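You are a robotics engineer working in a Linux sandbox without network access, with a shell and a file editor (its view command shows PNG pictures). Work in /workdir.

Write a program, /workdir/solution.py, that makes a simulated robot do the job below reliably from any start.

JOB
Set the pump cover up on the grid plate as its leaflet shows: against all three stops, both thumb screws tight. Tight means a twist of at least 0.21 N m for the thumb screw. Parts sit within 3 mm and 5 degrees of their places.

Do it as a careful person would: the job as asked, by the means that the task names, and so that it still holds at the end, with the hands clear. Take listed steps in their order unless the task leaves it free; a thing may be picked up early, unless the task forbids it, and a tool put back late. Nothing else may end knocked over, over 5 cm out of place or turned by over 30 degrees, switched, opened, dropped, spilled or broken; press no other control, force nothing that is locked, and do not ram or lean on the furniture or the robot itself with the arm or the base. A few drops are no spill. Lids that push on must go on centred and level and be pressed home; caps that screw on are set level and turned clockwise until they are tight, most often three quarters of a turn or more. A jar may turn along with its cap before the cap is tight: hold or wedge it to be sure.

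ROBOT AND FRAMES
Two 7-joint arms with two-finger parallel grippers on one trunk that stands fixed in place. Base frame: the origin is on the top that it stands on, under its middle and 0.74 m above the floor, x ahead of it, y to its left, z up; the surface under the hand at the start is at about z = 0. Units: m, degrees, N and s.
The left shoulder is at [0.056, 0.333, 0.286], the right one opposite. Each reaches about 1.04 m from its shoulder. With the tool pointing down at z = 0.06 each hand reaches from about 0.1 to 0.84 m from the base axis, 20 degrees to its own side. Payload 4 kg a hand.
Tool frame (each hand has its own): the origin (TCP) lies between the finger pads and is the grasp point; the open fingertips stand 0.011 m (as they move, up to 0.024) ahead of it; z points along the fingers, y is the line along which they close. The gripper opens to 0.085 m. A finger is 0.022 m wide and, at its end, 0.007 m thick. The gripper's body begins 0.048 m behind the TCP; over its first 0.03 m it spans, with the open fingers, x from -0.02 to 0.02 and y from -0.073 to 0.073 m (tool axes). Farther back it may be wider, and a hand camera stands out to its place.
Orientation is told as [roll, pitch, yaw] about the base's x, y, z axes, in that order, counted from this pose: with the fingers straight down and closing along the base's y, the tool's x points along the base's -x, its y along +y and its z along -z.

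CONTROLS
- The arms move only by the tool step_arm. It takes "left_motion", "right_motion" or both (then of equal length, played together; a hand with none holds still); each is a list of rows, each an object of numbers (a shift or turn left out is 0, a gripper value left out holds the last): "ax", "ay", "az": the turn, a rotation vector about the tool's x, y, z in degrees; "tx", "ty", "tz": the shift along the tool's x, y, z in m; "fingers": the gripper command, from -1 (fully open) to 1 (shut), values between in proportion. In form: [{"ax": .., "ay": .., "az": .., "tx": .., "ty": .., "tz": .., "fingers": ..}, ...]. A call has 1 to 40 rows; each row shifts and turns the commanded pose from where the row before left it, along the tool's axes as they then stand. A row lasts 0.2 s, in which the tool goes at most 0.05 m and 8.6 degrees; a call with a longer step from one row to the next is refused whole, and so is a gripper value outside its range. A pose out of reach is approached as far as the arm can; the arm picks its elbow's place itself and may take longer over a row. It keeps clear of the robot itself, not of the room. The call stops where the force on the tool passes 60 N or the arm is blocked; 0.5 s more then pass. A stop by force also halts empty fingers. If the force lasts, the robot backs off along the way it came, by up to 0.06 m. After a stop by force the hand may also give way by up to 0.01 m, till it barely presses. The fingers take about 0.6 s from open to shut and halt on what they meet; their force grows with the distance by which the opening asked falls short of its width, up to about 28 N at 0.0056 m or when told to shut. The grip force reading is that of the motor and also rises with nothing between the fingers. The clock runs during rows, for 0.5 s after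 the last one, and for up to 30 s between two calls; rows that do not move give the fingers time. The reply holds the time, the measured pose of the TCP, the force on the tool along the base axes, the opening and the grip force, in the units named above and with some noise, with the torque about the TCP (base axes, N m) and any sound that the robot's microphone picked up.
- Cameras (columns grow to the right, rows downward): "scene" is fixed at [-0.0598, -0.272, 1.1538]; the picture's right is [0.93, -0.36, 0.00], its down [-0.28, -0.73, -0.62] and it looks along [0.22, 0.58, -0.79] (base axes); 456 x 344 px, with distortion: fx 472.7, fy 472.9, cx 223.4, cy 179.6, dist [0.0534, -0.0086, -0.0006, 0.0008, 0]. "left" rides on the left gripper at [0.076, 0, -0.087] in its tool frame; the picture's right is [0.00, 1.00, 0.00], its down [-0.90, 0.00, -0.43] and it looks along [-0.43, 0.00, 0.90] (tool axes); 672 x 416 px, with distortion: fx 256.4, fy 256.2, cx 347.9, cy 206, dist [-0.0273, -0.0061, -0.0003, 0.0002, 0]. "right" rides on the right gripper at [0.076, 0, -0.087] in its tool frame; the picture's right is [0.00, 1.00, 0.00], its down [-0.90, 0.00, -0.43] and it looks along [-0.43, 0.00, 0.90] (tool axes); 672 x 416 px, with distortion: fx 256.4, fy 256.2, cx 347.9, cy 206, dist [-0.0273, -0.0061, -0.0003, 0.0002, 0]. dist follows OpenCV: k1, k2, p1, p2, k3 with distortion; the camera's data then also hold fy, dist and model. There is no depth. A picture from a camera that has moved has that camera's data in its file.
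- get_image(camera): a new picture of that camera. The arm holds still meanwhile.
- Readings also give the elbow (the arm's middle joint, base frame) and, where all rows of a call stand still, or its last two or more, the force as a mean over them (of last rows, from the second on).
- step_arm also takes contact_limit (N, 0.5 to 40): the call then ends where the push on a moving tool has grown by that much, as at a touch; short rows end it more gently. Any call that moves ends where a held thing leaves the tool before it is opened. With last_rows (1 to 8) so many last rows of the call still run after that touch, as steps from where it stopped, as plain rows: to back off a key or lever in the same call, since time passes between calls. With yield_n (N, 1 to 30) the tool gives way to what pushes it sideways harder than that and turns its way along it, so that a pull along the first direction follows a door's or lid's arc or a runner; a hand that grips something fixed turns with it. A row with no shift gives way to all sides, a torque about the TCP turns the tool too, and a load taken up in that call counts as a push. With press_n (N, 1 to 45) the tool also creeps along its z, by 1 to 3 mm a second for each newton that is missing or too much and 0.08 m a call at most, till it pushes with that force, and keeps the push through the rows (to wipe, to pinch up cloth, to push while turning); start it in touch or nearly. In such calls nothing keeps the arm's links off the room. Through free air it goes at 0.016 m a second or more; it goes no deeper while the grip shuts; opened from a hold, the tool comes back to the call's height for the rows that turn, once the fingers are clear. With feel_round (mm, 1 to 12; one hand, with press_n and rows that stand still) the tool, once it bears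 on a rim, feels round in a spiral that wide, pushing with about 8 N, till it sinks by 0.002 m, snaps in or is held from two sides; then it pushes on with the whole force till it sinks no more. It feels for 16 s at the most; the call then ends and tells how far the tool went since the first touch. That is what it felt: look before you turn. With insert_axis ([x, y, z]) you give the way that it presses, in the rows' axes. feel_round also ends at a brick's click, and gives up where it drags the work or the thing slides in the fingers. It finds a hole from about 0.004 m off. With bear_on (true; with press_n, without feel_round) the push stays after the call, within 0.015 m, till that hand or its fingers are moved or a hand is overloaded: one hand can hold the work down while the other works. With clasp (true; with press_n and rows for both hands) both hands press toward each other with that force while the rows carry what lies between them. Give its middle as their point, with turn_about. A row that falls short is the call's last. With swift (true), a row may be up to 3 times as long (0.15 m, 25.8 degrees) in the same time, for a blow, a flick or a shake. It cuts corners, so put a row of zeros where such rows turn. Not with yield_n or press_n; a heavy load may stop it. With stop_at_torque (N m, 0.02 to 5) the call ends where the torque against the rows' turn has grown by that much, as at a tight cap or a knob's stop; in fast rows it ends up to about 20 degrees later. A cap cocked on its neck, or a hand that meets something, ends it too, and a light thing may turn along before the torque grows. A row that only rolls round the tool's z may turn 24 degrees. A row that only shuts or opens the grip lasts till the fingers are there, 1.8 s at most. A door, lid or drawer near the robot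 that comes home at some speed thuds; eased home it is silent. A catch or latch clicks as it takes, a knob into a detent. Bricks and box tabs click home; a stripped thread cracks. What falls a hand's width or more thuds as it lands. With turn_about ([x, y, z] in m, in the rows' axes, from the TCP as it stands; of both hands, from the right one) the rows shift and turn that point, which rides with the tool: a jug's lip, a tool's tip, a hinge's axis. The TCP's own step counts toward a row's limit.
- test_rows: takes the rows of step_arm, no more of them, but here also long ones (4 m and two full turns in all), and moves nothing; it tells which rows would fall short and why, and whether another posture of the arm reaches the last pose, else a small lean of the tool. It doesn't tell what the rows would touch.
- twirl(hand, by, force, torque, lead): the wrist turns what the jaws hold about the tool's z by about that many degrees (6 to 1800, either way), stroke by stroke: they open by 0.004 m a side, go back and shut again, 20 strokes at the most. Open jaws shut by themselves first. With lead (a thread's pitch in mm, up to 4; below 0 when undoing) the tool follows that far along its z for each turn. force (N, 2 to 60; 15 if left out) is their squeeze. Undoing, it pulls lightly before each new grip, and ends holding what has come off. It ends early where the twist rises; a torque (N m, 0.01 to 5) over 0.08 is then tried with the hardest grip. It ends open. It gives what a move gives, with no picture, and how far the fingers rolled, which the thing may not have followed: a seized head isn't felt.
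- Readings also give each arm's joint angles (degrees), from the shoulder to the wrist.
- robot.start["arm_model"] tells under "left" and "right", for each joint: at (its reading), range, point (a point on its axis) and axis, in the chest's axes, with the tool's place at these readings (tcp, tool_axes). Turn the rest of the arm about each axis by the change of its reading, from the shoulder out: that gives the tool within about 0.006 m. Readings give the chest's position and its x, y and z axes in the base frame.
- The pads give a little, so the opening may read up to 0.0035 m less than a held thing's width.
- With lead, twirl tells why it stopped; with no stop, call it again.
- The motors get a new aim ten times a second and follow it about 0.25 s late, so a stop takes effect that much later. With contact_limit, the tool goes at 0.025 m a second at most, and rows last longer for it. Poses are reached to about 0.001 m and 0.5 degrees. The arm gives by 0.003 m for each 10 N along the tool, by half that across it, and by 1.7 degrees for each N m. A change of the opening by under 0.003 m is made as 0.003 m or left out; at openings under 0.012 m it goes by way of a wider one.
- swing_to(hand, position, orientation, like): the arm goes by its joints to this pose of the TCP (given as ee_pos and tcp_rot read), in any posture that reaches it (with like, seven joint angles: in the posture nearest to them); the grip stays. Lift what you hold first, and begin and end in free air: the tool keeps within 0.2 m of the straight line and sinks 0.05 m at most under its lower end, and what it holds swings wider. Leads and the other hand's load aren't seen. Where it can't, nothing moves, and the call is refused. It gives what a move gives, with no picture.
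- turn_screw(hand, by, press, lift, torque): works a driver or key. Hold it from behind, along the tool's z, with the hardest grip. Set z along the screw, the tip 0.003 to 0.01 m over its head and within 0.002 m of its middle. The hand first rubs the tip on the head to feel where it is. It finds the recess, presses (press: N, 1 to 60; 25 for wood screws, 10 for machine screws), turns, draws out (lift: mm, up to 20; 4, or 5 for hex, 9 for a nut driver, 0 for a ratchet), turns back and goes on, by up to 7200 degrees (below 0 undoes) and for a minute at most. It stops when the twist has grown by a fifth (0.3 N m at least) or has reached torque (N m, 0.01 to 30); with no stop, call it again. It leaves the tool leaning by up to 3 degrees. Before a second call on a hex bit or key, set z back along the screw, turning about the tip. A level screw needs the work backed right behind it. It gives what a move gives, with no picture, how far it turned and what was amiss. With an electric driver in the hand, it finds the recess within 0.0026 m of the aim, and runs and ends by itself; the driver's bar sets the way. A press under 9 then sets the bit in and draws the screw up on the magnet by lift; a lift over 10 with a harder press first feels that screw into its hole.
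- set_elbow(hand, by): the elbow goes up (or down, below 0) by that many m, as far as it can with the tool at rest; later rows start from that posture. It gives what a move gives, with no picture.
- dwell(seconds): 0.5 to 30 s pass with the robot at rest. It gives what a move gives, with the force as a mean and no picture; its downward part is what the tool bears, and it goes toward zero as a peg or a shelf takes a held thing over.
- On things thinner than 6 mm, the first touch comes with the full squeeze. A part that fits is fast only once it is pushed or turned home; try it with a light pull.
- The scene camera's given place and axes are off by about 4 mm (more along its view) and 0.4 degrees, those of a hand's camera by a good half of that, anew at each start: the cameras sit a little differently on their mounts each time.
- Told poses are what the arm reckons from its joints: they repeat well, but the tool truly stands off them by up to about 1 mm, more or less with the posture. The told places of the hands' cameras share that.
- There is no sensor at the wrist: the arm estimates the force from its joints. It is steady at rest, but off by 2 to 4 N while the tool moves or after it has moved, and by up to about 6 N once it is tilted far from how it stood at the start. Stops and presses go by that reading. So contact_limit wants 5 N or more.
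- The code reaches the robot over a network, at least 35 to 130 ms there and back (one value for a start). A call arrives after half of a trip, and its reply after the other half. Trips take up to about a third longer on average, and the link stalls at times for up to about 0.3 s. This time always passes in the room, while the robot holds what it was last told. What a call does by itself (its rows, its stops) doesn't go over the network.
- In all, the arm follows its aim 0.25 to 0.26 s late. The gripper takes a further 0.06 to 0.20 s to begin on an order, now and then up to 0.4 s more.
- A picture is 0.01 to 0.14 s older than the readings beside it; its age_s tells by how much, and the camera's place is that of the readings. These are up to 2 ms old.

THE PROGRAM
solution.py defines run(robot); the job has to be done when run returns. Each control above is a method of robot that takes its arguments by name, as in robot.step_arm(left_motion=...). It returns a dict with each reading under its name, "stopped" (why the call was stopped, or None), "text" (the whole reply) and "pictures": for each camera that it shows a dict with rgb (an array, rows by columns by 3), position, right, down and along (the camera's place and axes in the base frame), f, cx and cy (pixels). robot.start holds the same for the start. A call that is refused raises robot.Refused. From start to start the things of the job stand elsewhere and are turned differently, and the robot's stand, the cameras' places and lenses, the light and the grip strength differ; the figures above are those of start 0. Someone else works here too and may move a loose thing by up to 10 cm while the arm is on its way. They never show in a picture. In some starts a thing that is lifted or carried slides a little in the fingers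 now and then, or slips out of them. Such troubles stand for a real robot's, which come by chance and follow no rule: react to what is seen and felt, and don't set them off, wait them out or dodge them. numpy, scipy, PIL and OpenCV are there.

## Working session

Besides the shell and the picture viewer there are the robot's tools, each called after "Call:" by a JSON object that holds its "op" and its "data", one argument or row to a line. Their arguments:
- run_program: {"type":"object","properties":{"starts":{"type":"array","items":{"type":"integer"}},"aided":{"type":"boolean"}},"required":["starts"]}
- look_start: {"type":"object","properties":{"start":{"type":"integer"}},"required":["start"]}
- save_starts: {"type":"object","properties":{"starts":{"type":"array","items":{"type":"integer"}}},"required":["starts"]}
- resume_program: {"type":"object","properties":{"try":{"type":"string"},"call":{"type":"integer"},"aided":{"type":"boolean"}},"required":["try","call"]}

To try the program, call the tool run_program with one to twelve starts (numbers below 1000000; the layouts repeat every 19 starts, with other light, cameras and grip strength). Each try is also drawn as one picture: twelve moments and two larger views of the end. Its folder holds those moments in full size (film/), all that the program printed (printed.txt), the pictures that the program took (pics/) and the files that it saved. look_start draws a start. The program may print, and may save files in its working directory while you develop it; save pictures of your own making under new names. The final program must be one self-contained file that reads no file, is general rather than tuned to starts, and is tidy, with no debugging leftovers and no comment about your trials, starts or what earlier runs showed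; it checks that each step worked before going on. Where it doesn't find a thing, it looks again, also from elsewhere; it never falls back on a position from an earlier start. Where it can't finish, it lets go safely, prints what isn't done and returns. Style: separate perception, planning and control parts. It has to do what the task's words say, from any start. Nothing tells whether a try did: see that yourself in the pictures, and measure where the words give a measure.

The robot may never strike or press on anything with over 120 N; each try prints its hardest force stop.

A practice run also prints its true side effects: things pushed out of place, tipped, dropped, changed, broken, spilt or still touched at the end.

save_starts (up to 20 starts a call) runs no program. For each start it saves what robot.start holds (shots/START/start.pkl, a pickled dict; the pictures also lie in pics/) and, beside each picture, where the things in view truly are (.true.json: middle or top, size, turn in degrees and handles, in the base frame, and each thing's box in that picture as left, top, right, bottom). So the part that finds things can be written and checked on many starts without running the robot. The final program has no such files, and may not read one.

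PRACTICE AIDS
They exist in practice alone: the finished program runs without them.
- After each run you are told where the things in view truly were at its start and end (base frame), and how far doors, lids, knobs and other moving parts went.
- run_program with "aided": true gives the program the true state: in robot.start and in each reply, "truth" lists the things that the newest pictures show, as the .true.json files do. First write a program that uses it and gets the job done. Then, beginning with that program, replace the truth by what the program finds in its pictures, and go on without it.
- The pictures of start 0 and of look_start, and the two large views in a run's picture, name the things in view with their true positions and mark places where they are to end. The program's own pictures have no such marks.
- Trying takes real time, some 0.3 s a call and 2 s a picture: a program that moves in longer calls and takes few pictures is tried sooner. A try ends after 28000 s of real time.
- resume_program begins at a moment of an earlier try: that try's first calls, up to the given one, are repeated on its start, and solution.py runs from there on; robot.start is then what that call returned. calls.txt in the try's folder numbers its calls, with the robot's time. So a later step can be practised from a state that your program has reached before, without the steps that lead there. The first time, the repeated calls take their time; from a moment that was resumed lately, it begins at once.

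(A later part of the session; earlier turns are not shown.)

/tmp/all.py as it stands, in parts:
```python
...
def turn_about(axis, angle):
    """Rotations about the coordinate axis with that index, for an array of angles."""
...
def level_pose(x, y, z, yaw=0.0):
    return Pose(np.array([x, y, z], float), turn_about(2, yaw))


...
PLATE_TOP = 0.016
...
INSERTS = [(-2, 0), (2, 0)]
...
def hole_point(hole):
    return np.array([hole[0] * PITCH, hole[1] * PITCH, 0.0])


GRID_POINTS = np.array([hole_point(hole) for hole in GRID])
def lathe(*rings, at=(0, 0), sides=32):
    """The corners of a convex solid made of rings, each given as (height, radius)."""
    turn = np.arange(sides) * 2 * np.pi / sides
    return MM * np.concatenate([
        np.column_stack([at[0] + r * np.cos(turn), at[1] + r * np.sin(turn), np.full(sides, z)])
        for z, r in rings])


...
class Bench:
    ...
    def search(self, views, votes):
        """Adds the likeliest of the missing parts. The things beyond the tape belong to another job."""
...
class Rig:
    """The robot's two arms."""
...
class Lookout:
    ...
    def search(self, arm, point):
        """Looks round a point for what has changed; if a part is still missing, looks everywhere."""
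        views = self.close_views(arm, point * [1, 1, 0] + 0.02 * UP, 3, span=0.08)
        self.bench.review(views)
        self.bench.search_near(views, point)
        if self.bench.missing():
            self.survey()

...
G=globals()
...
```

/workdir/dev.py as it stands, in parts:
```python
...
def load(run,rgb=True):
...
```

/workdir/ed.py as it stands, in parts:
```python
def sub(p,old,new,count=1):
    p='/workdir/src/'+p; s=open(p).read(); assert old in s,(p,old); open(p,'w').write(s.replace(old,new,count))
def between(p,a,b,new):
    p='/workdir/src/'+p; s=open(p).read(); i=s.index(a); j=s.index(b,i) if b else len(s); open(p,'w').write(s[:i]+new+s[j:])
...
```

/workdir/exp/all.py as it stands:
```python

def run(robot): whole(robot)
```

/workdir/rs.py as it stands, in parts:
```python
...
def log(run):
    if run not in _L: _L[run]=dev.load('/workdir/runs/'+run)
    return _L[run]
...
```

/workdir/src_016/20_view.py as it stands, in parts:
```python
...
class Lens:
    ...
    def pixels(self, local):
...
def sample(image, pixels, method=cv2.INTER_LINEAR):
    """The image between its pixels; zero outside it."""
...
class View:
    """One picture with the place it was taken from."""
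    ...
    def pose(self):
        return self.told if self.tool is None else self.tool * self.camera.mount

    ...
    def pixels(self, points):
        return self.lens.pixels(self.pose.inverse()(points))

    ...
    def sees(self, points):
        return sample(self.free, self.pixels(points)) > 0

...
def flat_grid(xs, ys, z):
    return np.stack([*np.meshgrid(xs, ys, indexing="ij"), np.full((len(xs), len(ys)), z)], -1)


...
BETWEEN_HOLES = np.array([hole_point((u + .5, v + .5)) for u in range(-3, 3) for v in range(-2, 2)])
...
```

View /workdir/v/a.png

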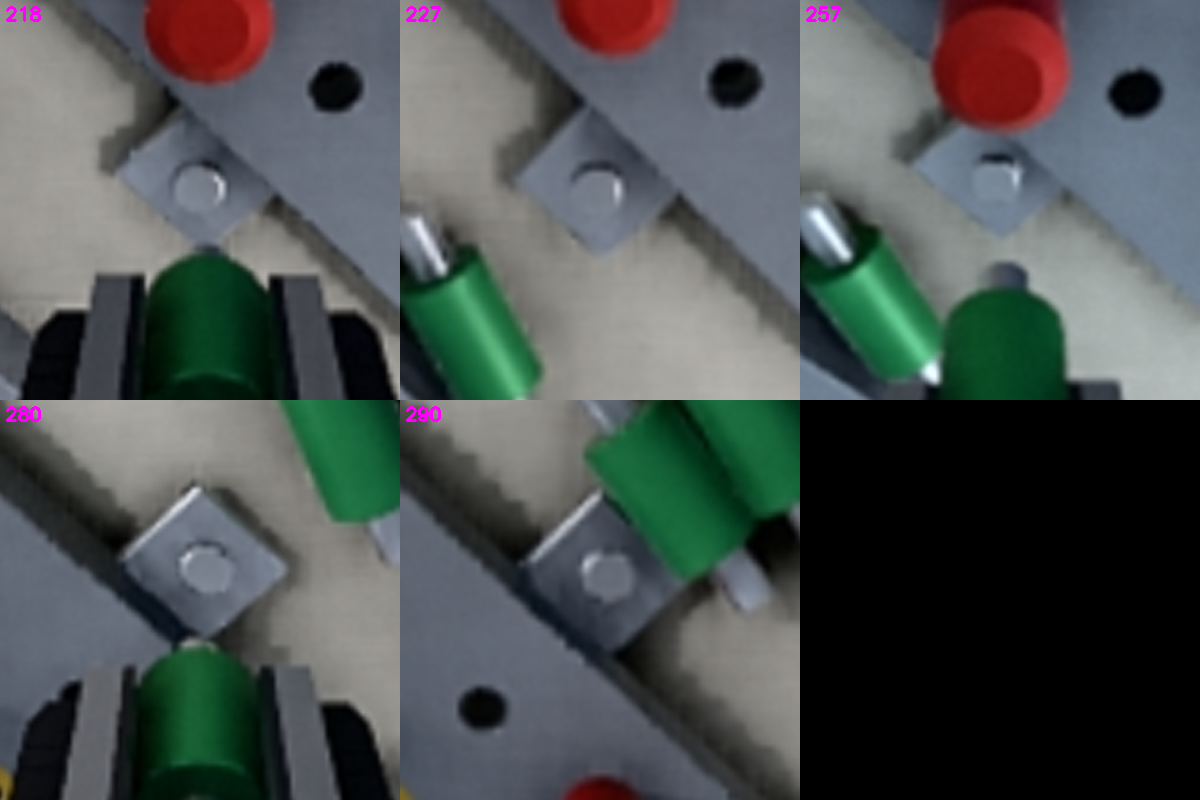

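```bash
cd /workdir && cat src/20_view.py
```

```text
# ======================================================================================
# Perception: pictures
# ======================================================================================

class Lens:
    """Maps points in a camera's own frame to pixels and back."""

    def __init__(self, picture):
        self.focal = np.array([picture["f"], picture.get("fy", picture["f"])])
        self.centre = np.array([picture["cx"], picture["cy"]])
        self.dist = np.array(picture.get("dist", np.zeros(5)), float)
        self.shape = picture["rgb"].shape[:2]

    def pixels(self, local):
        x, y = np.moveaxis(local[..., :2] / np.maximum(local[..., 2:], 1e-4), -1, 0)
        k1, k2, p1, p2, k3 = self.dist
        r2 = np.minimum(x * x + y * y, 3.0)
        gain = 1 + r2 * (k1 + r2 * (k2 + r2 * k3))
        bent = np.stack([x * gain + 2 * p1 * x * y + p2 * (r2 + 2 * x * x),
                         y * gain + 2 * p2 * x * y + p1 * (r2 + 2 * y * y)], -1)
        return np.clip(bent * self.focal + self.centre, -5000, 5000)

    def rays(self, pixels):
        pixels = np.asarray(pixels, float)
        local = np.concatenate([(pixels - self.centre) / self.focal, np.ones_like(pixels[..., :1])], -1)
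        for _ in range(5):
            local[..., :2] += (pixels - self.pixels(local)) / self.focal
        return unit(local)

    def cover(self, solids):
        """The pixels that convex solids, given as points in the camera's frame, cover."""
        mask = np.zeros(self.shape, np.uint8)
        for points in solids:
            points = points[points[:, 2] > 0.01]
            if len(points) > 2:
                cv2.fillConvexPoly(mask, cv2.convexHull(np.round(self.pixels(points)).astype(np.int32)), 1)
        return mask


def sample(image, pixels, method=cv2.INTER_LINEAR):
    """The image between its pixels; zero outside it."""
    flat = np.asarray(pixels, np.float32).reshape(-1, 2)
    count = len(flat)
    padded = np.zeros((-(-max(count, 1) // 512) * 512, 2), np.float32)
    padded[:count] = flat
    values = cv2.remap(image, padded.reshape(-1, 512, 2), None, method)
    return values.reshape(len(padded), -1)[:count].reshape(np.shape(pixels)[:-1] + image.shape[2:])


class Camera:
    """A camera's lens and, for a hand's camera, how it sits on the tool."""

    def __init__(self, picture):
        self.lens = Lens(picture)
        self.mount = CAMERA_IN_TOOL
        self.white = np.array([0.97, 1.0, 1.06], np.float32)
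        self.masks = {}

    def beside_hand(self, opening):
        """The pixels that the gripper leaves free at this opening."""
        key = round(opening / 0.002)
        if key not in self.masks:
            into = CAMERA_IN_TOOL.inverse()
            hand = self.lens.cover(into(box_skin(*box, 0.01)) for box in hand_boxes(key * 0.002)[:7])
            self.masks[key] = 1 - cv2.dilate(hand, np.ones((15, 15), np.uint8))
        return self.masks[key]


PAINTS = ["unseen", "other", "bench", "grey", "black", "red", "blue", "green", "orange", "gold"]


class View:
    """One picture with the place it was taken from."""

    def __init__(self, camera, picture, tool=None, opening=None):
        self.camera, self.lens, self.tool = camera, camera.lens, tool
        axes = np.column_stack([picture["right"], picture["down"], picture["along"]])
        self.told = Pose(np.array(picture["position"], float), Rotation.from_matrix(axes).as_matrix())
        self.rgb = np.asarray(picture["rgb"], np.uint8)
        self.free = np.ones(self.lens.shape, np.uint8) if tool is None else camera.beside_hand(opening)

    @property
    def pose(self):
        return self.told if self.tool is None else self.tool * self.camera.mount

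    def with_free(self, free):
        """The same view with another set of usable pixels."""
        view = copy.copy(self)
        view.paints, view.free = self.paints, free
        return view

    def moved(self, by):
        """The same picture, taken to come from a place that this pose carries the camera to."""
        view = self.with_free(self.free)
        view.tool = by * self.tool
        return view

    def covered(self, pieces):
        """The pixels that convex pieces cover, with a rim round them."""
        into = self.pose.inverse()
        return cv2.dilate(self.lens.cover(into(piece) for piece in pieces), np.ones((5, 5), np.uint8))

    def facing(self, part, things):
        """The same view, leaving out those of the things that stand in front of a part."""
        points = part.pose(part.kind.some_skin(120))
        points = points[part.gaps(points)[:len(part.kind.painted)].min(0) < 1e-4]
        lines = points + unit(self.pose.p - points) * np.arange(0.004, 0.13, 0.004)[:, None, None]
        near = [thing for thing in things if thing is not part and np.linalg.norm(thing.middle - part.middle) < 0.2]
        screens = [piece for thing in near for piece, gaps in zip(thing.pieces, thing.gaps(lines)) if gaps.min() < -0.001]
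        return self.with_free(self.free & (1 - self.covered(screens)))

    def pixels(self, points):
        return self.lens.pixels(self.pose.inverse()(points))

    def rays(self, pixels):
        return self.lens.rays(pixels) @ self.pose.R.T

    def sees(self, points):
        return sample(self.free, self.pixels(points)) > 0

    def scale(self, point):
        """Pixels for each metre, at this point."""
        return self.lens.focal[0] / max(self.pose.inverse()(point)[2], 0.02)

    @cached_property
    def paints(self):
        """For each paint, how much each pixel looks like it, from 0 to 255."""
        red, green, blue = cv2.split(
            (cv2.GaussianBlur(self.rgb.astype(np.float32), (0, 0), 0.6) + 8) / self.camera.white)
        a, b = np.log(red / green), np.log(blue / green)
        light = np.maximum(np.maximum(red, green), blue) / np.percentile(green[self.free > 0], 80)
        hue = (red - green) / np.maximum(red - blue, 1)
        lit, warm = ramp(light, .25, .4), ramp(-b, .4, .8) * ramp(light, .2, .35)
        plain = ramp(np.maximum(np.abs(a), np.abs(b)), .7, .45)
        paints = {
            "red": ramp(a, .55, 1.0) * ramp(hue, .6, .75),
            "blue": ramp(b - a, .5, 1.0) * ramp(b, .1, .3),
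            "green": ramp(np.minimum(-a, -b), .12, .4),
            "orange": warm * ramp(hue, .33, .37) * ramp(hue, .65, .55),
            "gold": warm * ramp(hue, .22, .26) * ramp(hue, .385, .345),
            "black": ramp(light, .5, .3) * plain,
            "grey": ramp(np.abs(b - a), .16, .1) * ramp(np.abs(a), .2, .1) * lit,
            "bench": np.maximum(ramp(a - b, .1, .16) * ramp(a - b, .55, .45) * ramp(a, -.08, -.02) * lit,
                                warm * ramp(hue, .255, .225) * ramp(hue, 0, .05))}
        paints["bench"][self.rgb.min(-1) > 232] = 1
        return {name: (255 * paint).astype(np.uint8) for name, paint in paints.items()}

    @cached_property
    def labels(self):
        """Each pixel's paint as an index into PAINTS."""
        stack = np.stack([self.paints.get(name, np.full(self.lens.shape, 100, np.uint8)) for name in PAINTS[1:]])
        return (stack.argmax(0) + 1).astype(np.uint8) * self.free


def flat_grid(xs, ys, z):
    return np.stack([*np.meshgrid(xs, ys, indexing="ij"), np.full((len(xs), len(ys)), z)], -1)


# ======================================================================================
# Perception: the grid plate
# ======================================================================================

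BETWEEN_HOLES = np.array([hole_point((u + .5, v + .5)) for u in range(-3, 3) for v in range(-2, 2)])


def find_plate(views, cell=0.002):
    """The plate's rough pose from its pattern of holes and its stripe, or None."""
    xs, ys = np.arange(0.0, 0.85, cell), np.arange(-0.8, 0.8, cell)
    ground = flat_grid(xs, ys, PLATE_TOP)
    holes, yellow, weight = np.zeros((3,) + ground.shape[:2], np.float32)
    for view in views:
        light = np.log(sample(view.rgb, view.pixels(ground)).astype(np.float32) + 12)
        near = np.linalg.norm(ground - view.pose.p, axis=-1) * 256 / view.lens.focal[0]
        trust = view.sees(ground) * np.clip(0.4 / near, 0, 1) ** 3
        green = light[..., 1]
        warmth = green - light[..., 2]
        holes += trust * np.clip(cv2.GaussianBlur(green, (0, 0), 4) - cv2.GaussianBlur(green, (0, 0), 1.2), -.15, .3)
        yellow += trust * np.clip(cv2.GaussianBlur(warmth, (0, 0), 1) - cv2.GaussianBlur(warmth, (0, 0), 6), -.1, .3)
        weight += trust
    holes, yellow = holes / (weight + 0.2), yellow / (weight + 0.2)
    stripe = np.array([(u, -0.0735, 0) for u in np.linspace(-.09, .09, 13)])
    reach = int(0.125 / cell)

    def response(image, points, yaw):
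        kernel = np.zeros((2 * reach + 1,) * 2, np.float32)
        cells = np.round(points @ turn_about(2, yaw).T / cell).astype(int) + reach
        kernel[cells[:, 0], cells[:, 1]] = 1 / len(points)
        return cv2.filter2D(image, -1, kernel, borderType=cv2.BORDER_CONSTANT)

    best, plate = 0.1, None
    for yaw in np.radians(np.arange(-180, 1, 2.5)):
        score = (response(holes, GRID_POINTS, yaw) - response(np.maximum(holes, 0), BETWEEN_HOLES, yaw)
                 + 0.4 * response(yellow, stripe, yaw))
        i, j = np.unravel_index(score.argmax(), score.shape)
        if score[i, j] > best:
            best, plate = score[i, j], level_pose(xs[i], ys[j], PLATE_TOP, yaw)
    return plate


def measure_hole(view, centre, R, radius=HOLE_RADIUS, search=0.005, surround=0.0025):
    """The middle of the dark round hole near this point of a face with the frame R, or None."""
    cell = 0.0004
    ticks = np.arange(-(radius + search + surround), radius + search + surround, cell)
    patch = flat_grid(ticks, ticks, 0.0)
    pixels = view.pixels(centre + patch @ R.T)
    light = sample(view.rgb, pixels)[..., :2].mean(-1, dtype=np.float32)
    soft = cv2.GaussianBlur(light, (0, 0), 0.6 * radius / cell)
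    soft[np.linalg.norm(patch, axis=-1) > search] = np.inf
    middle = patch[np.unravel_index(soft.argmin(), soft.shape)]
    for _ in range(3):
        apart = np.linalg.norm(patch - middle, axis=-1)
        ring = light[(apart > radius + 0.6 * surround) & (apart < radius + 1.4 * surround)]
        level, core = np.median(ring), np.median(light[apart < radius / 2])
        if core > 0.65 * level or level < 25:
            return None
        dark = np.clip((0.65 * level + 0.35 * core - light) / (level - core) * 4 + 0.5, 0, 1)
        dark *= apart < radius + 0.7 * surround
        middle = (patch * dark[..., None]).sum((0, 1)) / dark.sum()
    size = np.sqrt(dark.sum() / np.pi) * cell
    plain = np.abs(ring - level).max() < 0.45 * (level - core)
    inside = sample(view.free, pixels[apart < radius + 1.4 * surround]).all()
    if plain and inside and 0.8 * radius < size < 1.25 * radius:
        return centre + R @ middle
    return None


def measure_grid(view, plate, search=0.005):
    """The plate's holes that show plainly in a view: their points on the plate, and their pixels."""
    points, pixels = [], []
    for hole, point in zip(GRID, GRID_POINTS):
        centre = plate(point)
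        line = view.pose.p - centre
        if hole not in INSERTS and view.sees(centre) and view.scale(centre) > 550 and unit(line)[2] > 0.6:
            found = measure_hole(view, centre, plate.R, search=search)
            if found is not None:
                points.append(point)
                pixels.append(view.pixels(found))
    return np.array(points).reshape(-1, 3), np.array(pixels).reshape(-1, 2)


def plate_colour(views, plate):
    """How the grey plate looks to the camera that took these views."""
    colours = np.concatenate([sample(view.rgb, view.pixels(plate(BETWEEN_HOLES)))[view.sees(plate(BETWEEN_HOLES))]
                              for view in views]).astype(np.float32) + 8
    return np.median(colours / colours[:, 1:2], 0)


def calibrate(sightings, plate):
    """A hand camera's mount and the plate's pose, from (view, points, pixels) of its holes."""
    count = len(sightings)
    owner = np.concatenate([np.full(len(points), i) for i, (_, points, _) in enumerate(sightings)])
    points, pixels = (np.concatenate([sighting[k] for sighting in sightings]) for k in (1, 2))
    tool_p = np.array([view.tool.p for view, _, _ in sightings])
    tool_R = np.array([view.tool.R for view, _, _ in sightings])
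    lens = sightings[0][0].lens
    plate = level_pose(*plate.p[:2], PLATE_TOP, plate.yaw)
    spread = np.concatenate([[.003] * 3, [.005] * 3, [.02, .02, .0006, .05],
                             np.tile([.0003] * 3 + [.001] * 3, count)])

    def unpack(x):
        x = x * spread
        return (CAMERA_IN_TOOL.nudged(x[:6]), plate.nudged(np.r_[x[6:9], 0, 0, x[9]]), x[10:].reshape(-1, 6))

    def residuals(x):
        mount, placed, play = unpack(x)
        offsets = placed(points) - (tool_p + play[:, :3])[owner]
        in_tool = np.einsum("ni,nij->nj", offsets, (rotation(play[:, 3:]) @ tool_R)[owner])
        errors = (lens.pixels(mount.inverse()(in_tool)) - pixels).ravel() / 0.25
        return np.concatenate([errors / (1 + (errors / 3) ** 2) ** 0.25, x])

    return unpack(least_squares(residuals, np.zeros(len(spread)), max_nfev=30).x)[:2]


def relocate_plate(view, plate):
    """The plate's pose as this one view has it, which leaves out the arm's errors in that posture."""
    points, pixels = measure_grid(view, plate, search=0.003)
    if len(points) < 3:
        return plate

    def moved(x):
        return plate.nudged(np.r_[x[:3] * [.001, .001, .0005], 0, 0, x[3] * .002])

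    def residuals(x):
        return np.concatenate([(view.pixels(moved(x)(points)) - pixels).ravel() / 0.4, x])

    return moved(least_squares(residuals, np.zeros(4), loss="soft_l1").x)
```

```bash
cd /workdir && cat src/50_look.py src/26_bench.py
```

```text
# ======================================================================================
# Control: looking
# ======================================================================================

class Lookout:
    """Moves the cameras about, and keeps the knowledge of the bench up to date."""

    def __init__(self, rig):
        self.rig = rig
        self.chance = np.random.default_rng(1)
        self.plates = {}        # the plate's pose as each arm has it
        rig.plate = self.first_sight_of_plate()
        self.bench = Bench(rig.plate)

    def first_sight_of_plate(self):
        rig, pictures = self.rig, self.rig.robot.start["pictures"]
        scene = Camera(pictures["scene"])
        views = [View(arm.camera, pictures[arm.side], arm.pose, arm.opening) for arm in rig.arms]
        plate = find_plate(views + [View(scene, pictures["scene"])])
        for arm in rig.arms:
            if plate is None:
                with suppress(Setback):
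                    rig.park(arm)
                views.append(arm.picture())
                plate = find_plate(views + [View(scene, rig.call("get_image", camera="scene")["pictures"]["scene"])])
        if plate is None:
            raise Failure("the grid plate was not found")
        return plate

    def tour(self, arm, postures):
        views = []
        for posture in postures:
            with suppress(Setback):
                self.rig.travel_to(arm, [posture])
                views.append(arm.picture())
        return views

    def calibrate(self, arm, views):
        sightings = [(view, *measure_grid(view, self.rig.plate, 0.008)) for view in views]
        sightings = [sighting for sighting in sightings if len(sighting[1]) >= 8]
        if len(sightings) >= 2:
            arm.camera.mount, self.plates[arm] = calibrate(sightings, self.rig.plate)
            arm.camera.white = plate_colour([view for view, _, _ in sightings], self.plates[arm])
            self.rig.plate = self.bench.plate = self.plates[arm]

    def survey(self):
        """Looks the whole bench over; the first time, each camera is also calibrated on the plate."""
        rig, views, earlier = self.rig, [], []
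        points = rig.plate(flat_grid(np.arange(-.365, .36, .03), np.arange(-.33, .4, .03), 0)).reshape(-1, 3)
        points = points[room_heights(rig.plate, points) == 0]
        feet = np.array([MAST_BALLS[0, :2]] + [arm.chain.base[:2] for arm in rig.arms])
        points = points[np.linalg.norm(points[:, None, :2] - feet, axis=-1).min(1) > 0.06]
        for arm in sorted(rig.arms, key=lambda arm: abs(np.linalg.norm(arm.chain.base - rig.plate.p) - 0.45)):
            with suppress(Setback):
                rig.call_on(arm)
            postures = survey_postures(rig.space(arm), arm.camera, arm.posture, points, 2.5, earlier, self.chance)
            taken = self.tour(arm, postures)
            if arm not in self.plates:
                taken += self.tour(arm, plate_postures(rig.space(arm), arm.posture, rig.plate, self.chance))
                self.calibrate(arm, taken)
            views += taken
        self.bench.take_stock(views)

    def close_views(self, arm, point, count, earlier=(), then=None, span=0.03):
        """New views of a point, each from another side than those before it."""
        views, things = [], self.bench.parts + self.bench.holders
        for _ in range(count):
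            places = [*earlier, *(view.pose.p for view in views)]
            with suppress(Setback):
                self.rig.travel_to(arm, close_postures(self.rig.space(arm), arm.camera, arm.posture,
                                                       arm.posture if then is None else then,
                                                       point, span, places, things, self.chance))
                views.append(arm.picture())
        return views

    def confirm(self, part, views):
        """Brings a part's pose up to date from close views, and forgets whatever they show to have gone.
        Returns whether all is as it was thought to be."""
        bench = self.bench
        pose, sureness = identify(part.kind, part.middle, [view.facing(part, bench.parts) for view in views],
                                  bench.blocks, [part.pose])
        others = [other for other in bench.parts if other is not part and other.kind is part.kind]
        if sureness > SURE and not any(other.covers(pose(part.kind.middle), 0.002) for other in others):
            part.pose = pose
        else:
            bench.forget(part)
        return not bench.review(views) and part in bench.parts

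    def search(self, arm, point):
        """Looks round a point for what has changed; if a part is still missing, looks everywhere."""
        views = self.close_views(arm, point * [1, 1, 0] + 0.02 * UP, 3, span=0.08)
        self.bench.review(views)
        self.bench.search_near(views, point)
        if self.bench.missing():
            self.survey()

    def find_again(self, arm):
        """Looks for a part that has left this arm's hand, and for what it may have disturbed."""
        point = arm.pose.p + STAND_OFF * arm.pose.axis
        if np.linalg.norm((point - self.bench.plate.p)[:2]) < 0.2:
            self.inspect(arm)
        if self.bench.missing():
            self.search(arm, point)

    def against_plate(self, arm, view):
        """A view of the plate, freed of the arm's errors by the holes that show in it."""
        return view.moved(self.bench.plate * relocate_plate(view, self.plates[arm]).inverse())

    def inspect(self, arm):
        """Measures the parts in their seats anew, and looks for those that have left them."""
        bench = self.bench
        self.rig.call_on(arm)
        arm.open_to(FULL_OPENING)
        views = [self.against_plate(arm, view) for view in self.close_views(arm, bench.plate(0.03 * UP), 4, span=0.09)]
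        if len(views) < 2:
            raise Setback("the plate could not be looked over")
        for seat in reversed(LEAFLET):
            part = bench.part_in(seat)
            if part:
                bench.remeasure(part, views)
        bench.review(views)
        bench.search_near(views, bench.plate.p, 0.16)

    def set_down_pose(self, arm, part):
        """Where a picture shows the part that the arm has just set down, or None."""
        view = self.against_plate(arm, arm.picture())
        return still_there(part.kind, part.pose, [view.facing(part, self.bench.parts)])


# ======================================================================================
# Perception: what is known of the bench
# ======================================================================================

def misfit(kind, pose, wanted):
    """How far a pose is from a wanted one: the shift of its middle, and its turn in degrees."""
    turn = angle_between(pose.axis, wanted.axis)
    if kind.facets:
        turn = max(turn, abs(wrap((wanted.inverse() * pose).yaw, 2 * np.pi / kind.facets)))
    return pose(kind.middle) - wanted(kind.middle), np.degrees(turn)


def bearing_on_stops(cover):
    """How far a cover, given in the plate's frame, presses each stop back. The stops have play in
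    their holes: a little is needed to be sure of touching them, and much would make them lean."""
    return np.array([(cover(point) - point) @ way - gap for point, way, gap in STOP_CONTACTS])


def against_stops(cover, leeway=0.0):
    bearing = bearing_on_stops(cover)
    return bearing.min() > 0.00015 - leeway and bearing.max() < 0.0015 + leeway


class Bench:
    """The plate, and everything that has been seen on it and round it."""

    def __init__(self, plate):
        self.plate = plate
        self.parts, self.holders = [], []
        self.clutter = Clutter(plate)

    @property
    def blocks(self):
        return [Part(PLATE, self.plate), *self.holders]

    def part_in(self, seat):
        """The part that sits in this seat, or None. A strap with its screw through it can't be far off."""
        pinned = seat.kind is STRAP and self.part_in(SCREW_SEATS[INSERTS.index(seat.hole)])
        play = 0.006 if pinned else seat.play
        low = -0.003 - SCREW_TRAVEL * (seat.kind is SCREW)
        for part in self.parts:
            if part.kind is seat.kind:
                shift, turn = misfit(part.kind, part.pose, self.plate * seat.pose)
                if np.linalg.norm(shift[:2]) < play and low < shift[2] < 0.003 and turn < 2 * play / MM:
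                    return part
        return None

    def first_gap(self):
        """The first seat in the leaflet's order that is not filled, or None."""
        return next((seat for seat in LEAFLET if not self.part_in(seat)), None)

    def cover_on_rests(self):
        """The cover if it lies on its rests, near enough to its place to be slid there; else None."""
        for part in self.parts:
            if part.kind is COVER:
                shift, turn = misfit(COVER, part.pose, self.plate * COVER_SEAT.pose)
                if np.linalg.norm(shift) < 0.012 and abs(shift[2]) < 0.002 and turn < 12 and tilt_of(part.pose) < 3:
                    return part
        return None

    def screwed_down(self, seat):
        return self.plate.inverse()(self.part_in(seat).pose.p)[2] < 0.002 - SCREW_TRAVEL

    def movable(self):
        """All parts but those in the seats before the first gap."""
        done = list(itertools.takewhile(bool, map(self.part_in, LEAFLET)))
        return [part for part in self.parts if part not in done]

    def loose(self):
        seated = [self.part_in(seat) for seat in LEAFLET]
        return [part for part in self.parts if part not in seated]

    def missing(self):
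        """How many of each kind have not been found."""
        short = {kind: count - sum(part.kind is kind for part in self.parts) for kind, count in COUNTS.items()}
        return {kind: count for kind, count in short.items() if count > 0}

    def search(self, views, votes):
        """Adds the likeliest of the missing parts. The things beyond the tape belong to another job."""
        def doubt(pair):
            return 0.2 * (self.plate.inverse()(pair[1].middle)[0] > TAPE) - pair[0]

        for kind, count in self.missing().items():
            found = sorted(find_parts(kind, votes, views, self.blocks, self.parts), key=doubt)
            self.parts += [part for _, part in found[:count]]

    def search_near(self, views, point, reach=0.12):
        centre = self.plate.inverse()(point) * [1, 1, 0]
        self.search(views, Votes(views, self.plate, centre - reach, centre + reach))

    def take_stock(self, views):
        """Starts afresh from views of the whole bench, keeping only the parts that are in their seats."""
        loose = self.loose()
        self.parts = [part for part in self.parts if part not in loose]
        votes = Votes(views, self.plate)
        self.holders = find_holders(votes, views, self.plate)
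        self.search(views, votes)
        self.clutter = Clutter(self.plate)
        for view in views:
            self.clutter.add(view, self.parts + self.holders)

    def shows(self, view, part):
        """Whether a view has a plain sight of where a part is thought to be."""
        points = part.pose(part.kind.some_skin(24))
        if (view.sees(points) & ~behind_leaflet(self.plate, points, view.pose.p)).mean() < 0.9 or view.scale(part.middle) < 750:
            return False
        lines = unit(view.pose.p - points) * np.arange(0.012, 0.15, 0.006)[:, None, None] + points
        others = [other for other in self.parts + self.holders
                  if other is not part and np.linalg.norm(other.middle - part.middle) < 0.2]
        hidden = np.any([other.covers(lines, 0.001).any(0) for other in others], 0)
        return np.mean(hidden) < 0.3 and unit(view.pose.p - part.middle)[2] > 0.6

    def review(self, views):
        """Forgets the loose parts that the views show to have gone, and returns them."""
        gone = []
        for part in self.loose():
            shares = [likeness(part.kind, part.pose, view)[1] for view in views if self.shows(view, part)]
            if shares and max(shares) < -0.4:
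                gone.append(part)
        self.forget(*gone)
        return gone

    def remeasure(self, part, views):
        """Brings a seated part's pose up to date if enough of it shows, and forgets it if it has gone."""
        views = [view.facing(part, self.parts) for view in views]
        views = [view for view in views if support(part.kind, part.pose, view) is not None]
        if len(views) < 2:
            return
        pose = still_there(part.kind, part.pose, views)
        worth = merit(part.kind, pose, views) if pose else 0.0
        if worth < 0.75:
            other, sureness = identify(part.kind, part.middle, views, self.blocks, [part.pose])
            pose = other if sureness > max(SURE, worth + 0.1) else pose
        if pose:
            part.pose = pose
        elif filling(part.kind, part.pose, views) < 0:
            self.forget(part)

    def forget(self, *parts):
        self.parts = [part for part in self.parts if part not in parts]

    def obstacles(self, without):
        """Points on everything but these parts."""
        things = [thing for thing in self.parts + self.blocks if thing not in without]
        strange = self.clutter.tops()[:, None] + flat_grid(*[np.array([-MM, 0, MM])] * 2, 0.0).reshape(-1, 3)
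        return np.concatenate([thing.pose(thing.kind.skin) for thing in things] + [strange.reshape(-1, 3)])
```

```bash
cd /workdir && ls shots | tr '\n' ' '; ls runs/016_start32 runs/016_start32/pics | head -30; grep -E 'calib|PLATE|plate' runs/016_start32/trace.txt | head; cat src/34_views.py
```

```text
0 1 10 11 12 13 14 15 16 17 18 2 3 4 5 6 7 8 9 runs/016_start32:
calls.txt
ck
film
film.png
log.pkl
pics
printed.txt
solution.py
trace.txt

runs/016_start32/pics:
000_left.json
000_left.png
000_right.json
000_right.png
000_scene.json
000_scene.png
005_right.json
005_right.png
007_right.json
007_right.png
009_right.json
009_right.png
012_right.json
012_right.png
015_right.json
015_right.png
020_right.json
020_right.png
[calibrate 0.9s] right ([0.2125, 0.0996, 0.0156], -90.0) mount d[1.6, -1.1, -5.3] r[0.0, 0.1, -0.1]
[calibrate 0.6s] left ([0.2132, 0.0999, 0.0164], -90.14) mount d[-4.8, 0.4, 4.7] r[-0.3, -0.2, -0.2]

# ======================================================================================
# Planning: where to look from, and where to wait
# ======================================================================================

FEW_SWIVELS = np.radians([-75, -50, -25, 0, 25, 50, 75])


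def strain(chain, q):
    """A cost for postures that are awkward, or near the end of a joint's range."""
    return 4.0 * np.maximum(0.35 - chain.slack(q), 0) + 8.0 * straightness(q) + over_backwards(q)


def nearest_postures(space, now, p, R, swivels=FEW_SWIVELS):
    """For each tool pose that the arm can hold at travelling height, its cheapest posture."""
    q, index = space.chain.postures(p, R, swivels)
    cost = travel(now, q) + strain(space.chain, q)
    clear = np.flatnonzero(space.gaps(q, TRAVEL_FLOOR) > 0.018) if len(q) else index
    order = clear[np.argsort(cost[clear])]
    best = order[np.sort(np.unique(index[order], return_index=True)[1])]
    return q[best], index[best], cost[best]


def parking_postures(space, now):
    """Postures with the hand high over the arm's own side, the cheapest first."""
    y = space.chain.base[1]
    poses = [((x, y * side, z), turn_about(1, -pitch) @ TOOL_DOWN @ turn_about(2, roll))
             for x, side, z in ((.36, 1, .6), (.42, .95, .68), (.36, 1.2, .6))
             for pitch in np.radians([20, 40, 60]) for roll in np.radians(range(0, 360, 30))]
    p, R = (np.array(column) for column in zip(*poses))
    return nearest_postures(space, now, p, R, np.radians([-30, -15, 0, 15, 30]))[0]


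def easy_postures(space, p, R, floor):
    """All postures for these tool poses that are well clear of everything, and of their joints' ends."""
    q, _ = space.chain.postures(p, R, FEW_SWIVELS)
    return q[(space.gaps(q, floor) > 0.018) & (space.chain.slack(q) > 0.1) & (straightness(q) == 0) & ~over_backwards(q)]


def aimed_tools(targets, distances, tilts, chance):
    """Tool poses whose camera has each target clear of the fingers, from a random side."""
    count = len(targets)
    frames = (turn_about(2, chance.uniform(-np.pi, np.pi, count)) @ turn_about(0, np.pi - tilts)
              @ turn_about(2, chance.uniform(-np.pi, np.pi, count)))
    places = targets - frames[..., 2] * distances[:, None]
    R = frames @ turn_about(0, -0.25) @ CAMERA_IN_TOOL.R.T
    return places - R @ CAMERA_IN_TOOL.p, R


def sight_of(space, camera, q, points, opening=FULL_OPENING):
    """For each posture, which points its camera sees past the robot, and where it stands."""
    joints, _, R = space.chain.forward(q)
    places, frames = joints[:, -1] + R @ CAMERA_IN_TOOL.p, R @ CAMERA_IN_TOOL.R
    lines = points - places[:, None]
    pixels = camera.lens.pixels(lines @ frames)
    size = np.array(camera.lens.shape[::-1])
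    seen = (sample(camera.beside_hand(opening), pixels) > 0) & ((pixels > 20) & (pixels < size - 20)).all(-1)
    seen &= ~behind_leaflet(space.plate, points, places[:, None])
    lengths = np.linalg.norm(lines, axis=-1)
    blockers = np.concatenate([space.fixed, space.column])
    blockers = blockers[blockers[:, 2] < 0.5]
    for i in range(len(q)):
        offsets = blockers[:, :3] - places[i]
        along = np.clip(lines[i] @ offsets.T / lengths[i, :, None], 0, lengths[i, :, None])
        seen[i] &= ((offsets ** 2).sum(1) - along ** 2 > blockers[:, 3] ** 2).all(1)
    return seen, places


def coverage(points, places, seen, earlier):
    """How much views from these places add to what earlier (place, seen) views gave each point."""
    lines = places[:, None] - points
    distance = np.linalg.norm(lines, axis=-1)
    worth = seen * np.clip((0.56 - distance) / 0.2, 0, 1) * np.clip((lines[..., 2] / distance - 0.5) / 0.2, 0, 1)
    for place, gained in earlier:
        apart = np.arccos(np.clip((unit(lines) * unit(place - points)).sum(-1), -1, 1))
        worth *= 1 - np.minimum(gained * 2, 1) * np.clip(1 - apart / 0.45, 0, 1)
    return worth


def survey_postures(space, camera, now, points, wanted, earlier, chance, most=10):
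    """Postures from which the points are seen as often as wanted, from different sides."""
    count = 700
    targets = points[chance.integers(len(points), size=count)]
    tools = aimed_tools(targets, chance.uniform(0.24, 0.42, count), chance.uniform(0, 0.65, count), chance)
    q = easy_postures(space, *tools, TRAVEL_FLOOR + 0.03)
    q = q[np.argsort(travel(now, q) + chance.uniform(0, 3, len(q)))[:900]]
    seen, places = sight_of(space, camera, q, points)
    worth = coverage(points, places, seen, earlier)
    missing = np.maximum(wanted - sum(gained for _, gained in earlier), 0) * np.ones(len(points))
    chosen = []
    while len(chosen) < most and len(q):
        gain = (np.minimum(worth, missing) * missing / wanted).sum(1)
        best = np.argmax(gain / (1.5 + travel(now, q)))
        if gain[best] < 0.012 * len(points):
            break
        now, gained = q[best], worth[best].copy()
        chosen.append(now)
        earlier.append((places[best], gained))
        missing = np.maximum(missing - gained, 0)
        worth = coverage(points, places, seen, earlier)
    return chosen


def plate_postures(space, now, plate, chance):
    """Postures that show the plate from near by, with the hand turned four different ways."""
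    count = 600
    p, R = aimed_tools(np.tile(plate.p, (count, 1)), chance.uniform(.18, .25, count),
                       chance.uniform(0, .65, count), chance)
    q = easy_postures(space, p, R, TRAVEL_FLOOR)
    chosen = []
    while len(q) and len(chosen) < 4:
        now = q[travel(now, q).argmin()]
        chosen.append(now)
        q = q[space.chain.forward(q)[2][..., 1] @ space.chain.tool(now).R[:, 1] < 0.35]
    return chosen


def close_postures(space, camera, now, then, point, span, earlier, things, chance):
    """Postures on the way from now to then that show a point and this span round it from near by,
    past these things and from another side than the earlier places do; the best first."""
    count = 2000
    p, R = aimed_tools(np.tile(point, (count, 1)), chance.uniform(.17, .27, count), chance.uniform(0, .85, count), chance)
    lines = unit(p + R @ CAMERA_IN_TOOL.p - point)
    fresh = np.all([lines @ unit(place - point) < np.cos(0.5) for place in earlier] + [np.ones(count, bool)], 0)
    order = np.flatnonzero(fresh)[np.argsort(-(R[fresh] * space.chain.tool(then).R).sum((1, 2)))]
    order = np.concatenate([order[:100], order[100::8]])
    q, _, cost = nearest_postures(space, then, p[order], R[order])
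    if not len(q):
        return q
    seen, places = sight_of(space, camera, q, around(point, span))
    sight = point + unit(places - point) * np.arange(0.012, 0.13, 0.006)[:, None, None]
    for thing in things:
        if 0.008 < np.linalg.norm(thing.middle - point) < 0.2:
            cost += 2 * thing.covers(sight, 0.006).any(0)
    cost += 0.5 * travel(now, q) + 6 * np.linalg.norm(places - point, axis=1) + 6 * (1 - seen.mean(1))
    return q[np.argsort(cost)]
```

```bash
cd /workdir && python -c "
import cv2,numpy as np
a=[cv2.imread('runs/016_start32/pics/000_%s.png'%k) for k in ('scene','left','right')]
a[0]=cv2.resize(a[0],(672,507))
b=np.vstack([a[1],a[2]]); c=np.zeros((832,672,3),np.uint8); c[:507]=a[0]
cv2.imwrite('v/a.png',np.hstack([c,b]))"
```

```text
(no output)
```

View /workdir/v/a.png

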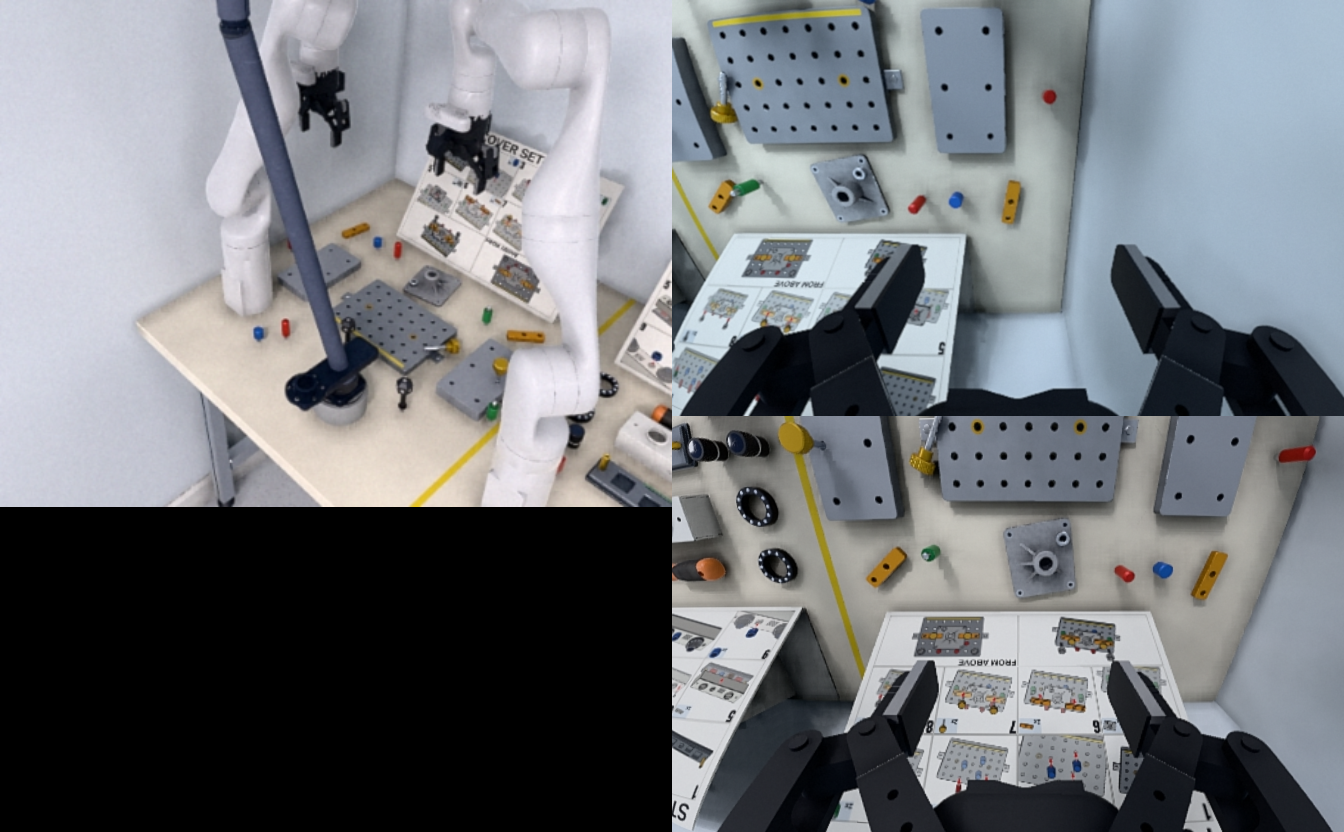

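```bash
cd /workdir && cat > t22.py <<'EOF'
# plate finder margins
from rs import *
import glob,pickle,json,inspect
starts={}
for d in sorted(glob.glob('shots/*/start.pkl')): starts['s'+d.split('/')[1]]=pickle.load(open(d,'rb'))
for d in sorted(glob.glob('runs/01[46]_*')):
    try: starts[d[5:]]=dev.load('/workdir/'+d)[0][2]
    except Exception as e: print(d,e)
pickle.dump({k:{a:b for a,b in v.items()} for k,v in starts.items()},open('starts.pkl','wb'))
print(len(starts))
EOF
python t22.py; cat dev.py | head -60; cat ed.py
```

```text
33
import pickle, copy, glob, time as _time
import numpy as np
class Logged:
    def __init__(s, robot):
        s.r=robot; s.Refused=robot.Refused; s.start=robot.start; s.f=open('log.pkl','wb'); s.n=0
        s.put('start',{},robot.start,True)
    def put(s,name,kw,o,keep=False):
        if isinstance(o,dict):
            o=dict(o)
            if not keep: o['pictures']={k:{a:b for a,b in v.items() if a!='rgb'} for k,v in o.get('pictures',{}).items()}
            if 'truth' in o: s.truth=o['truth']
        pickle.dump((name,kw,o),s.f); s.f.flush()
    def __getattr__(s,name):
        def f(**kw):
            try: o=getattr(s.r,name)(**kw)
            except s.Refused as e:
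                s.put(name,kw,str(e)); raise
            s.n+=1
            s.put(name,kw,o); return o
        return f
def load(run,rgb=True):
    import cv2
    L=[];f=open(run+'/log.pkl','rb')
    while True:
        try: L.append(pickle.load(f))
        except EOFError: break
    files=[p for p in sorted(glob.glob(run+'/pics/*.png'),key=lambda p:int(p.split('/')[-1].split('_')[0]))]
    n=sum(len(o['pictures']) for _,_,o in L[1:] if isinstance(o,dict))
    files=files[len(files)-n:]
    for name,kw,o in L[1:]:
        if isinstance(o,dict):
            for k,v in o['pictures'].items():
                v['file']=files.pop(0); assert k in v['file']
                if rgb: v['rgb']=cv2.imread(v['file'])[:,:,::-1].copy()
    return L
class Replay:
    class Refused(Exception): pass
    class End(BaseException): pass
    def __init__(s,run,stop=None):
        s.L=load(run); s.start=s.L[0][2]; s.n=0; s.stop=stop or len(s.L)-1
    def __getattr__(s,name):
        def f(**kw):
            if s.n>=s.stop: raise s.End('end of log')
            s.n+=1; n,k,o=s.L[s.n]
            if n!=name: raise s.End(f'diverged at {s.n}: {name} vs {n}')
            if isinstance(o,str): raise s.Refused(o)
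            return o
        return f

# ---- tracing and checkpoints
import io,sys,os,functools,traceback
def trace(*a):
    with open('trace.txt','a') as f: print(*a,file=f)
def fmt(name,kw,o,last):
    if isinstance(o,str): return f'{name} REFUSED {o[:150]}'
    if name=='get_image': return 'img '+kw['camera']
    side='left' if 'left_motion' in kw or kw.get('hand')=='left' else 'right'
    rows=kw.get(side+'_motion',[]); opt={k:(np.round(v,2).tolist() if not isinstance(v,str) else v) for k,v in kw.items() if not k.endswith('motion') and k not in('position','orientation','like','hand')}
    d=np.array([[r.get(k,0) for k in('tx','ty','tz')] for r in rows]).sum(0)*1e3 if rows else ''
    g=[round(r['fingers'],2) for r in rows if 'fingers' in r]
def sub(p,old,new,count=1):
    p='/workdir/src/'+p; s=open(p).read(); assert old in s,(p,old); open(p,'w').write(s.replace(old,new,count))
def between(p,a,b,new):
    p='/workdir/src/'+p; s=open(p).read(); i=s.index(a); j=s.index(b,i) if b else len(s); open(p,'w').write(s[:i]+new+s[j:])
def add(p,new): open('/workdir/src/'+p,'a').write(new)
```

```bash
cd /workdir && cp -r src src_016b 2>/dev/null; cat > e1.py <<'EOF'
from ed import *
between('20_view.py','BETWEEN_HOLES = ','def measure_hole','''BETWEEN_HOLES = np.array([hole_point((u + .5, v + .5)) for u in range(-3, 3) for v in range(-2, 2)])


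def plate_marks(views, ground):
    """How much the ground looks like a hole, like a yellow mark, and warm as the bench is."""
    marks, weight = np.zeros((3,) + ground.shape[:2], np.float32), 0.2
    for view in views:
        light = np.log(sample(view.rgb, view.pixels(ground)).astype(np.float32) + 12)
        near = np.linalg.norm(ground - view.pose.p, axis=-1) * 256 / view.lens.focal[0]
        trust = view.sees(ground) * np.clip(0.4 / near, 0, 1) ** 3
        green, warmth = light[..., 1], light[..., 0] - light[..., 2]
        marks += trust * np.array([np.clip(blurred(green, 4) - blurred(green, 1.2), -.15, .3),
                                   np.clip(blurred(warmth, 1) - blurred(warmth, 6), -.1, .3),
                                   np.clip(blurred(warmth, 1) - blurred(warmth, 25), -.1, .1)])
        weight = weight + trust
    return marks / weight


def find_plate(views, cell=0.002):
    """The plate's rough pose from its holes, its yellow marks and its edges, or None."""
    xs, ys = np.arange(0.0, 0.85, cell), np.arange(-0.8, 0.8, cell)
    holes, yellow, warm = plate_marks(views, flat_grid(xs, ys, PLATE_TOP))
    stripe = flat_grid(np.linspace(-.09, .09, 13), [-0.0735], 0.0)
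    rings = np.concatenate([hole_point(hole) + lathe((0, 6), sides=8) for hole in INSERTS])
    sides = [flat_grid([-u, u], [-.06, -.045, -.03, .03, .045, .06], 0.0) for u in (0.101, 0.122)]
    reach = int(0.15 / cell)

    def response(image, points, yaw):
        kernel = np.zeros((2 * reach + 1,) * 2, np.float32)
        cells = np.round(points.reshape(-1, 3) @ turn_about(2, yaw).T / cell).astype(int) + reach
        kernel[cells[:, 0], cells[:, 1]] = 1 / len(cells)
        return cv2.filter2D(image.astype(np.float32), -1, kernel, borderType=cv2.BORDER_CONSTANT)

    terms = [(1, holes, GRID_POINTS), (-1, np.maximum(holes, 0), BETWEEN_HOLES), (0.4, yellow, stripe),
             (0.3, yellow, rings), (-0.5, warm, sides[0]), (0.5, warm, sides[1])]
    best, plate = 0.15, None
    for yaw in np.radians(np.arange(-180, 1, 2.5)):
        score = sum(weight * response(image, points, yaw) for weight, image, points in terms)
        i, j = np.unravel_index(score.argmax(), score.shape)
        if score[i, j] > best:
            best, plate = score[i, j], level_pose(xs[i], ys[j], PLATE_TOP, yaw)
    return plate


''')
sub('20_view.py','''class Camera:''','''def blurred(image, width):
    return cv2.GaussianBlur(image, (0, 0), width)


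class Camera:''')
EOF
PYTHONPATH=. python e1.py; grep -n "GaussianBlur" src/*.py
cat > t22.py <<'EOF'
# plate finder margins
from rs import *
import pickle,inspect,re
S=pickle.load(open('starts.pkl','rb'))
code=re.search(r'def find_plate.*?return plate\n',src,re.S).group(0).replace('    best, plate = 0.15, None','    best, plate = 0.0, None; top=None').replace('        i, j = np.unr','        top=score if top is None else np.maximum(top,score)\n        i, j = np.unr').replace('    return plate\n','    return plate,top,xs,ys\n')
exec(code,G)
class R: 
    class Refused(Exception): pass
for k,s in S.items():
    if len(sys.argv)>1 and k not in sys.argv[1:]: continue
    r=R(); r.start=s; rig=Rig(r); P=s['pictures']
    views=[View(a.camera,P[a.side],a.pose,a.opening) for a in rig.arms]+[View(Camera(P['scene']),P['scene'])]
    t=time.time(); plate,top,xs,ys=G['find_plate'](views); t=time.time()-t
    far=np.hypot(xs[:,None]-plate.p[0],ys-plate.p[1])>0.015
    i,j=np.unravel_index((top*far).argmax(),top.shape)
    print(k,plate.p[:2],round(np.degrees(plate.yaw),1),'best %.3f second %.3f'%(top.max(),top[i,j]),(np.array([xs[i],ys[j]])-plate.p[:2]).round(3),'%.1fs'%t)
EOF
python t22.py
```

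```text
src/20_view.py:52:    return cv2.GaussianBlur(image, (0, 0), width)
src/20_view.py:134:            (cv2.GaussianBlur(self.rgb.astype(np.float32), (0, 0), 0.6) + 8) / self.camera.white)
src/20_view.py:219:    soft = cv2.GaussianBlur(light, (0, 0), 0.6 * radius / cell)
s0 [0.314 0.468] -90.0 best 0.385 second 0.236 [0.   0.03] 12.6s
s1 [0.314 0.07 ] -90.0 best 0.420 second 0.240 [0.    0.026] 12.9s
s10 [0.312 0.072] -90.0 best 0.469 second 0.309 [0.   0.03] 9.6s
s11 [0.262 0.118] -90.0 best 0.476 second 0.285 [0.   0.03] 11.4s
s12 [0.31 0.37] -90.0 best 0.414 second 0.255 [ 0.   -0.03] 12.2s
s13 [0.214 0.07 ] -90.0 best 0.418 second 0.257 [0.   0.03] 10.1s
s14 [0.312 0.072] -90.0 best 0.431 second 0.256 [0.   0.03] 11.5s
s15 [0.31 0.07] -90.0 best 0.394 second 0.257 [0.    0.028] 10.9s
s16 [0.312 0.068] -90.0 best 0.455 second 0.276 [0.   0.03] 15.4s
s17 [0.31 0.07] -90.0 best 0.469 second 0.321 [ 0.    -0.032] 11.3s
s18 [0.214 0.068] -90.0 best 0.426 second 0.252 [0.   0.03] 12.5s
s2 [0.312 0.416] -90.0 best 0.418 second 0.260 [0.   0.03] 12.9s
s3 [0.314 0.072] -90.0 best 0.504 second 0.325 [0.   0.03] 11.3s
s4 [0.314 0.068] -90.0 best 0.501 second 0.334 [0.    0.028] 12.3s
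s5 [0.312 0.068] -90.0 best 0.493 second 0.305 [-0.002  0.03 ] 13.0s
s6 [0.312 0.42 ] -90.0 best 0.421 second 0.265 [ 0.   -0.03] 12.9s
s7 [0.312 0.37 ] -90.0 best 0.412 second 0.249 [0.   0.03] 12.7s
s8 [0.31  0.068] -90.0 best 0.446 second 0.277 [0.   0.03] 12.6s
s9 [0.264 0.418] -90.0 best 0.388 second 0.237 [ 0.   -0.03] 11.3s
014_start10 [0.312 0.072] -90.0 best 0.469 second 0.309 [0.   0.03] 12.3s
014_start11 [0.262 0.118] -90.0 best 0.476 second 0.285 [0.   0.03] 11.9s
014_start12 [0.31 0.37] -90.0 best 0.414 second 0.255 [ 0.   -0.03] 12.3s
014_start13 [0.214 0.07 ] -90.0 best 0.418 second 0.257 [0.   0.03] 12.0s
014_start14 [0.312 0.072] -90.0 best 0.431 second 0.256 [0.   0.03] 12.2s
014_start8 [0.31  0.068] -90.0 best 0.446 second 0.277 [0.   0.03] 12.3s
014_start9 [0.264 0.418] -90.0 best 0.388 second 0.237 [ 0.   -0.03] 12.3s
016_start15 [0.31 0.07] -90.0 best 0.394 second 0.257 [0.    0.028] 12.5s
016_start27 [0.312 0.07 ] -90.0 best 0.480 second 0.299 [ 0.    -0.028] 12.8s
016_start28 [0.264 0.418] -90.0 best 0.503 second 0.308 [ 0.    -0.028] 12.5s
016_start29 [0.31 0.07] -90.0 best 0.489 second 0.306 [0.    0.026] 12.6s
016_start30 [0.262 0.118] -90.0 best 0.396 second 0.233 [0.    0.028] 12.7s
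016_start31 [0.314 0.364] -90.0 best 0.411 second 0.261 [0.    0.028] 12.6s
016_start32 [0.204 0.066] -90.0 best 0.324 second 0.205 [0.    0.026] 12.5s
```

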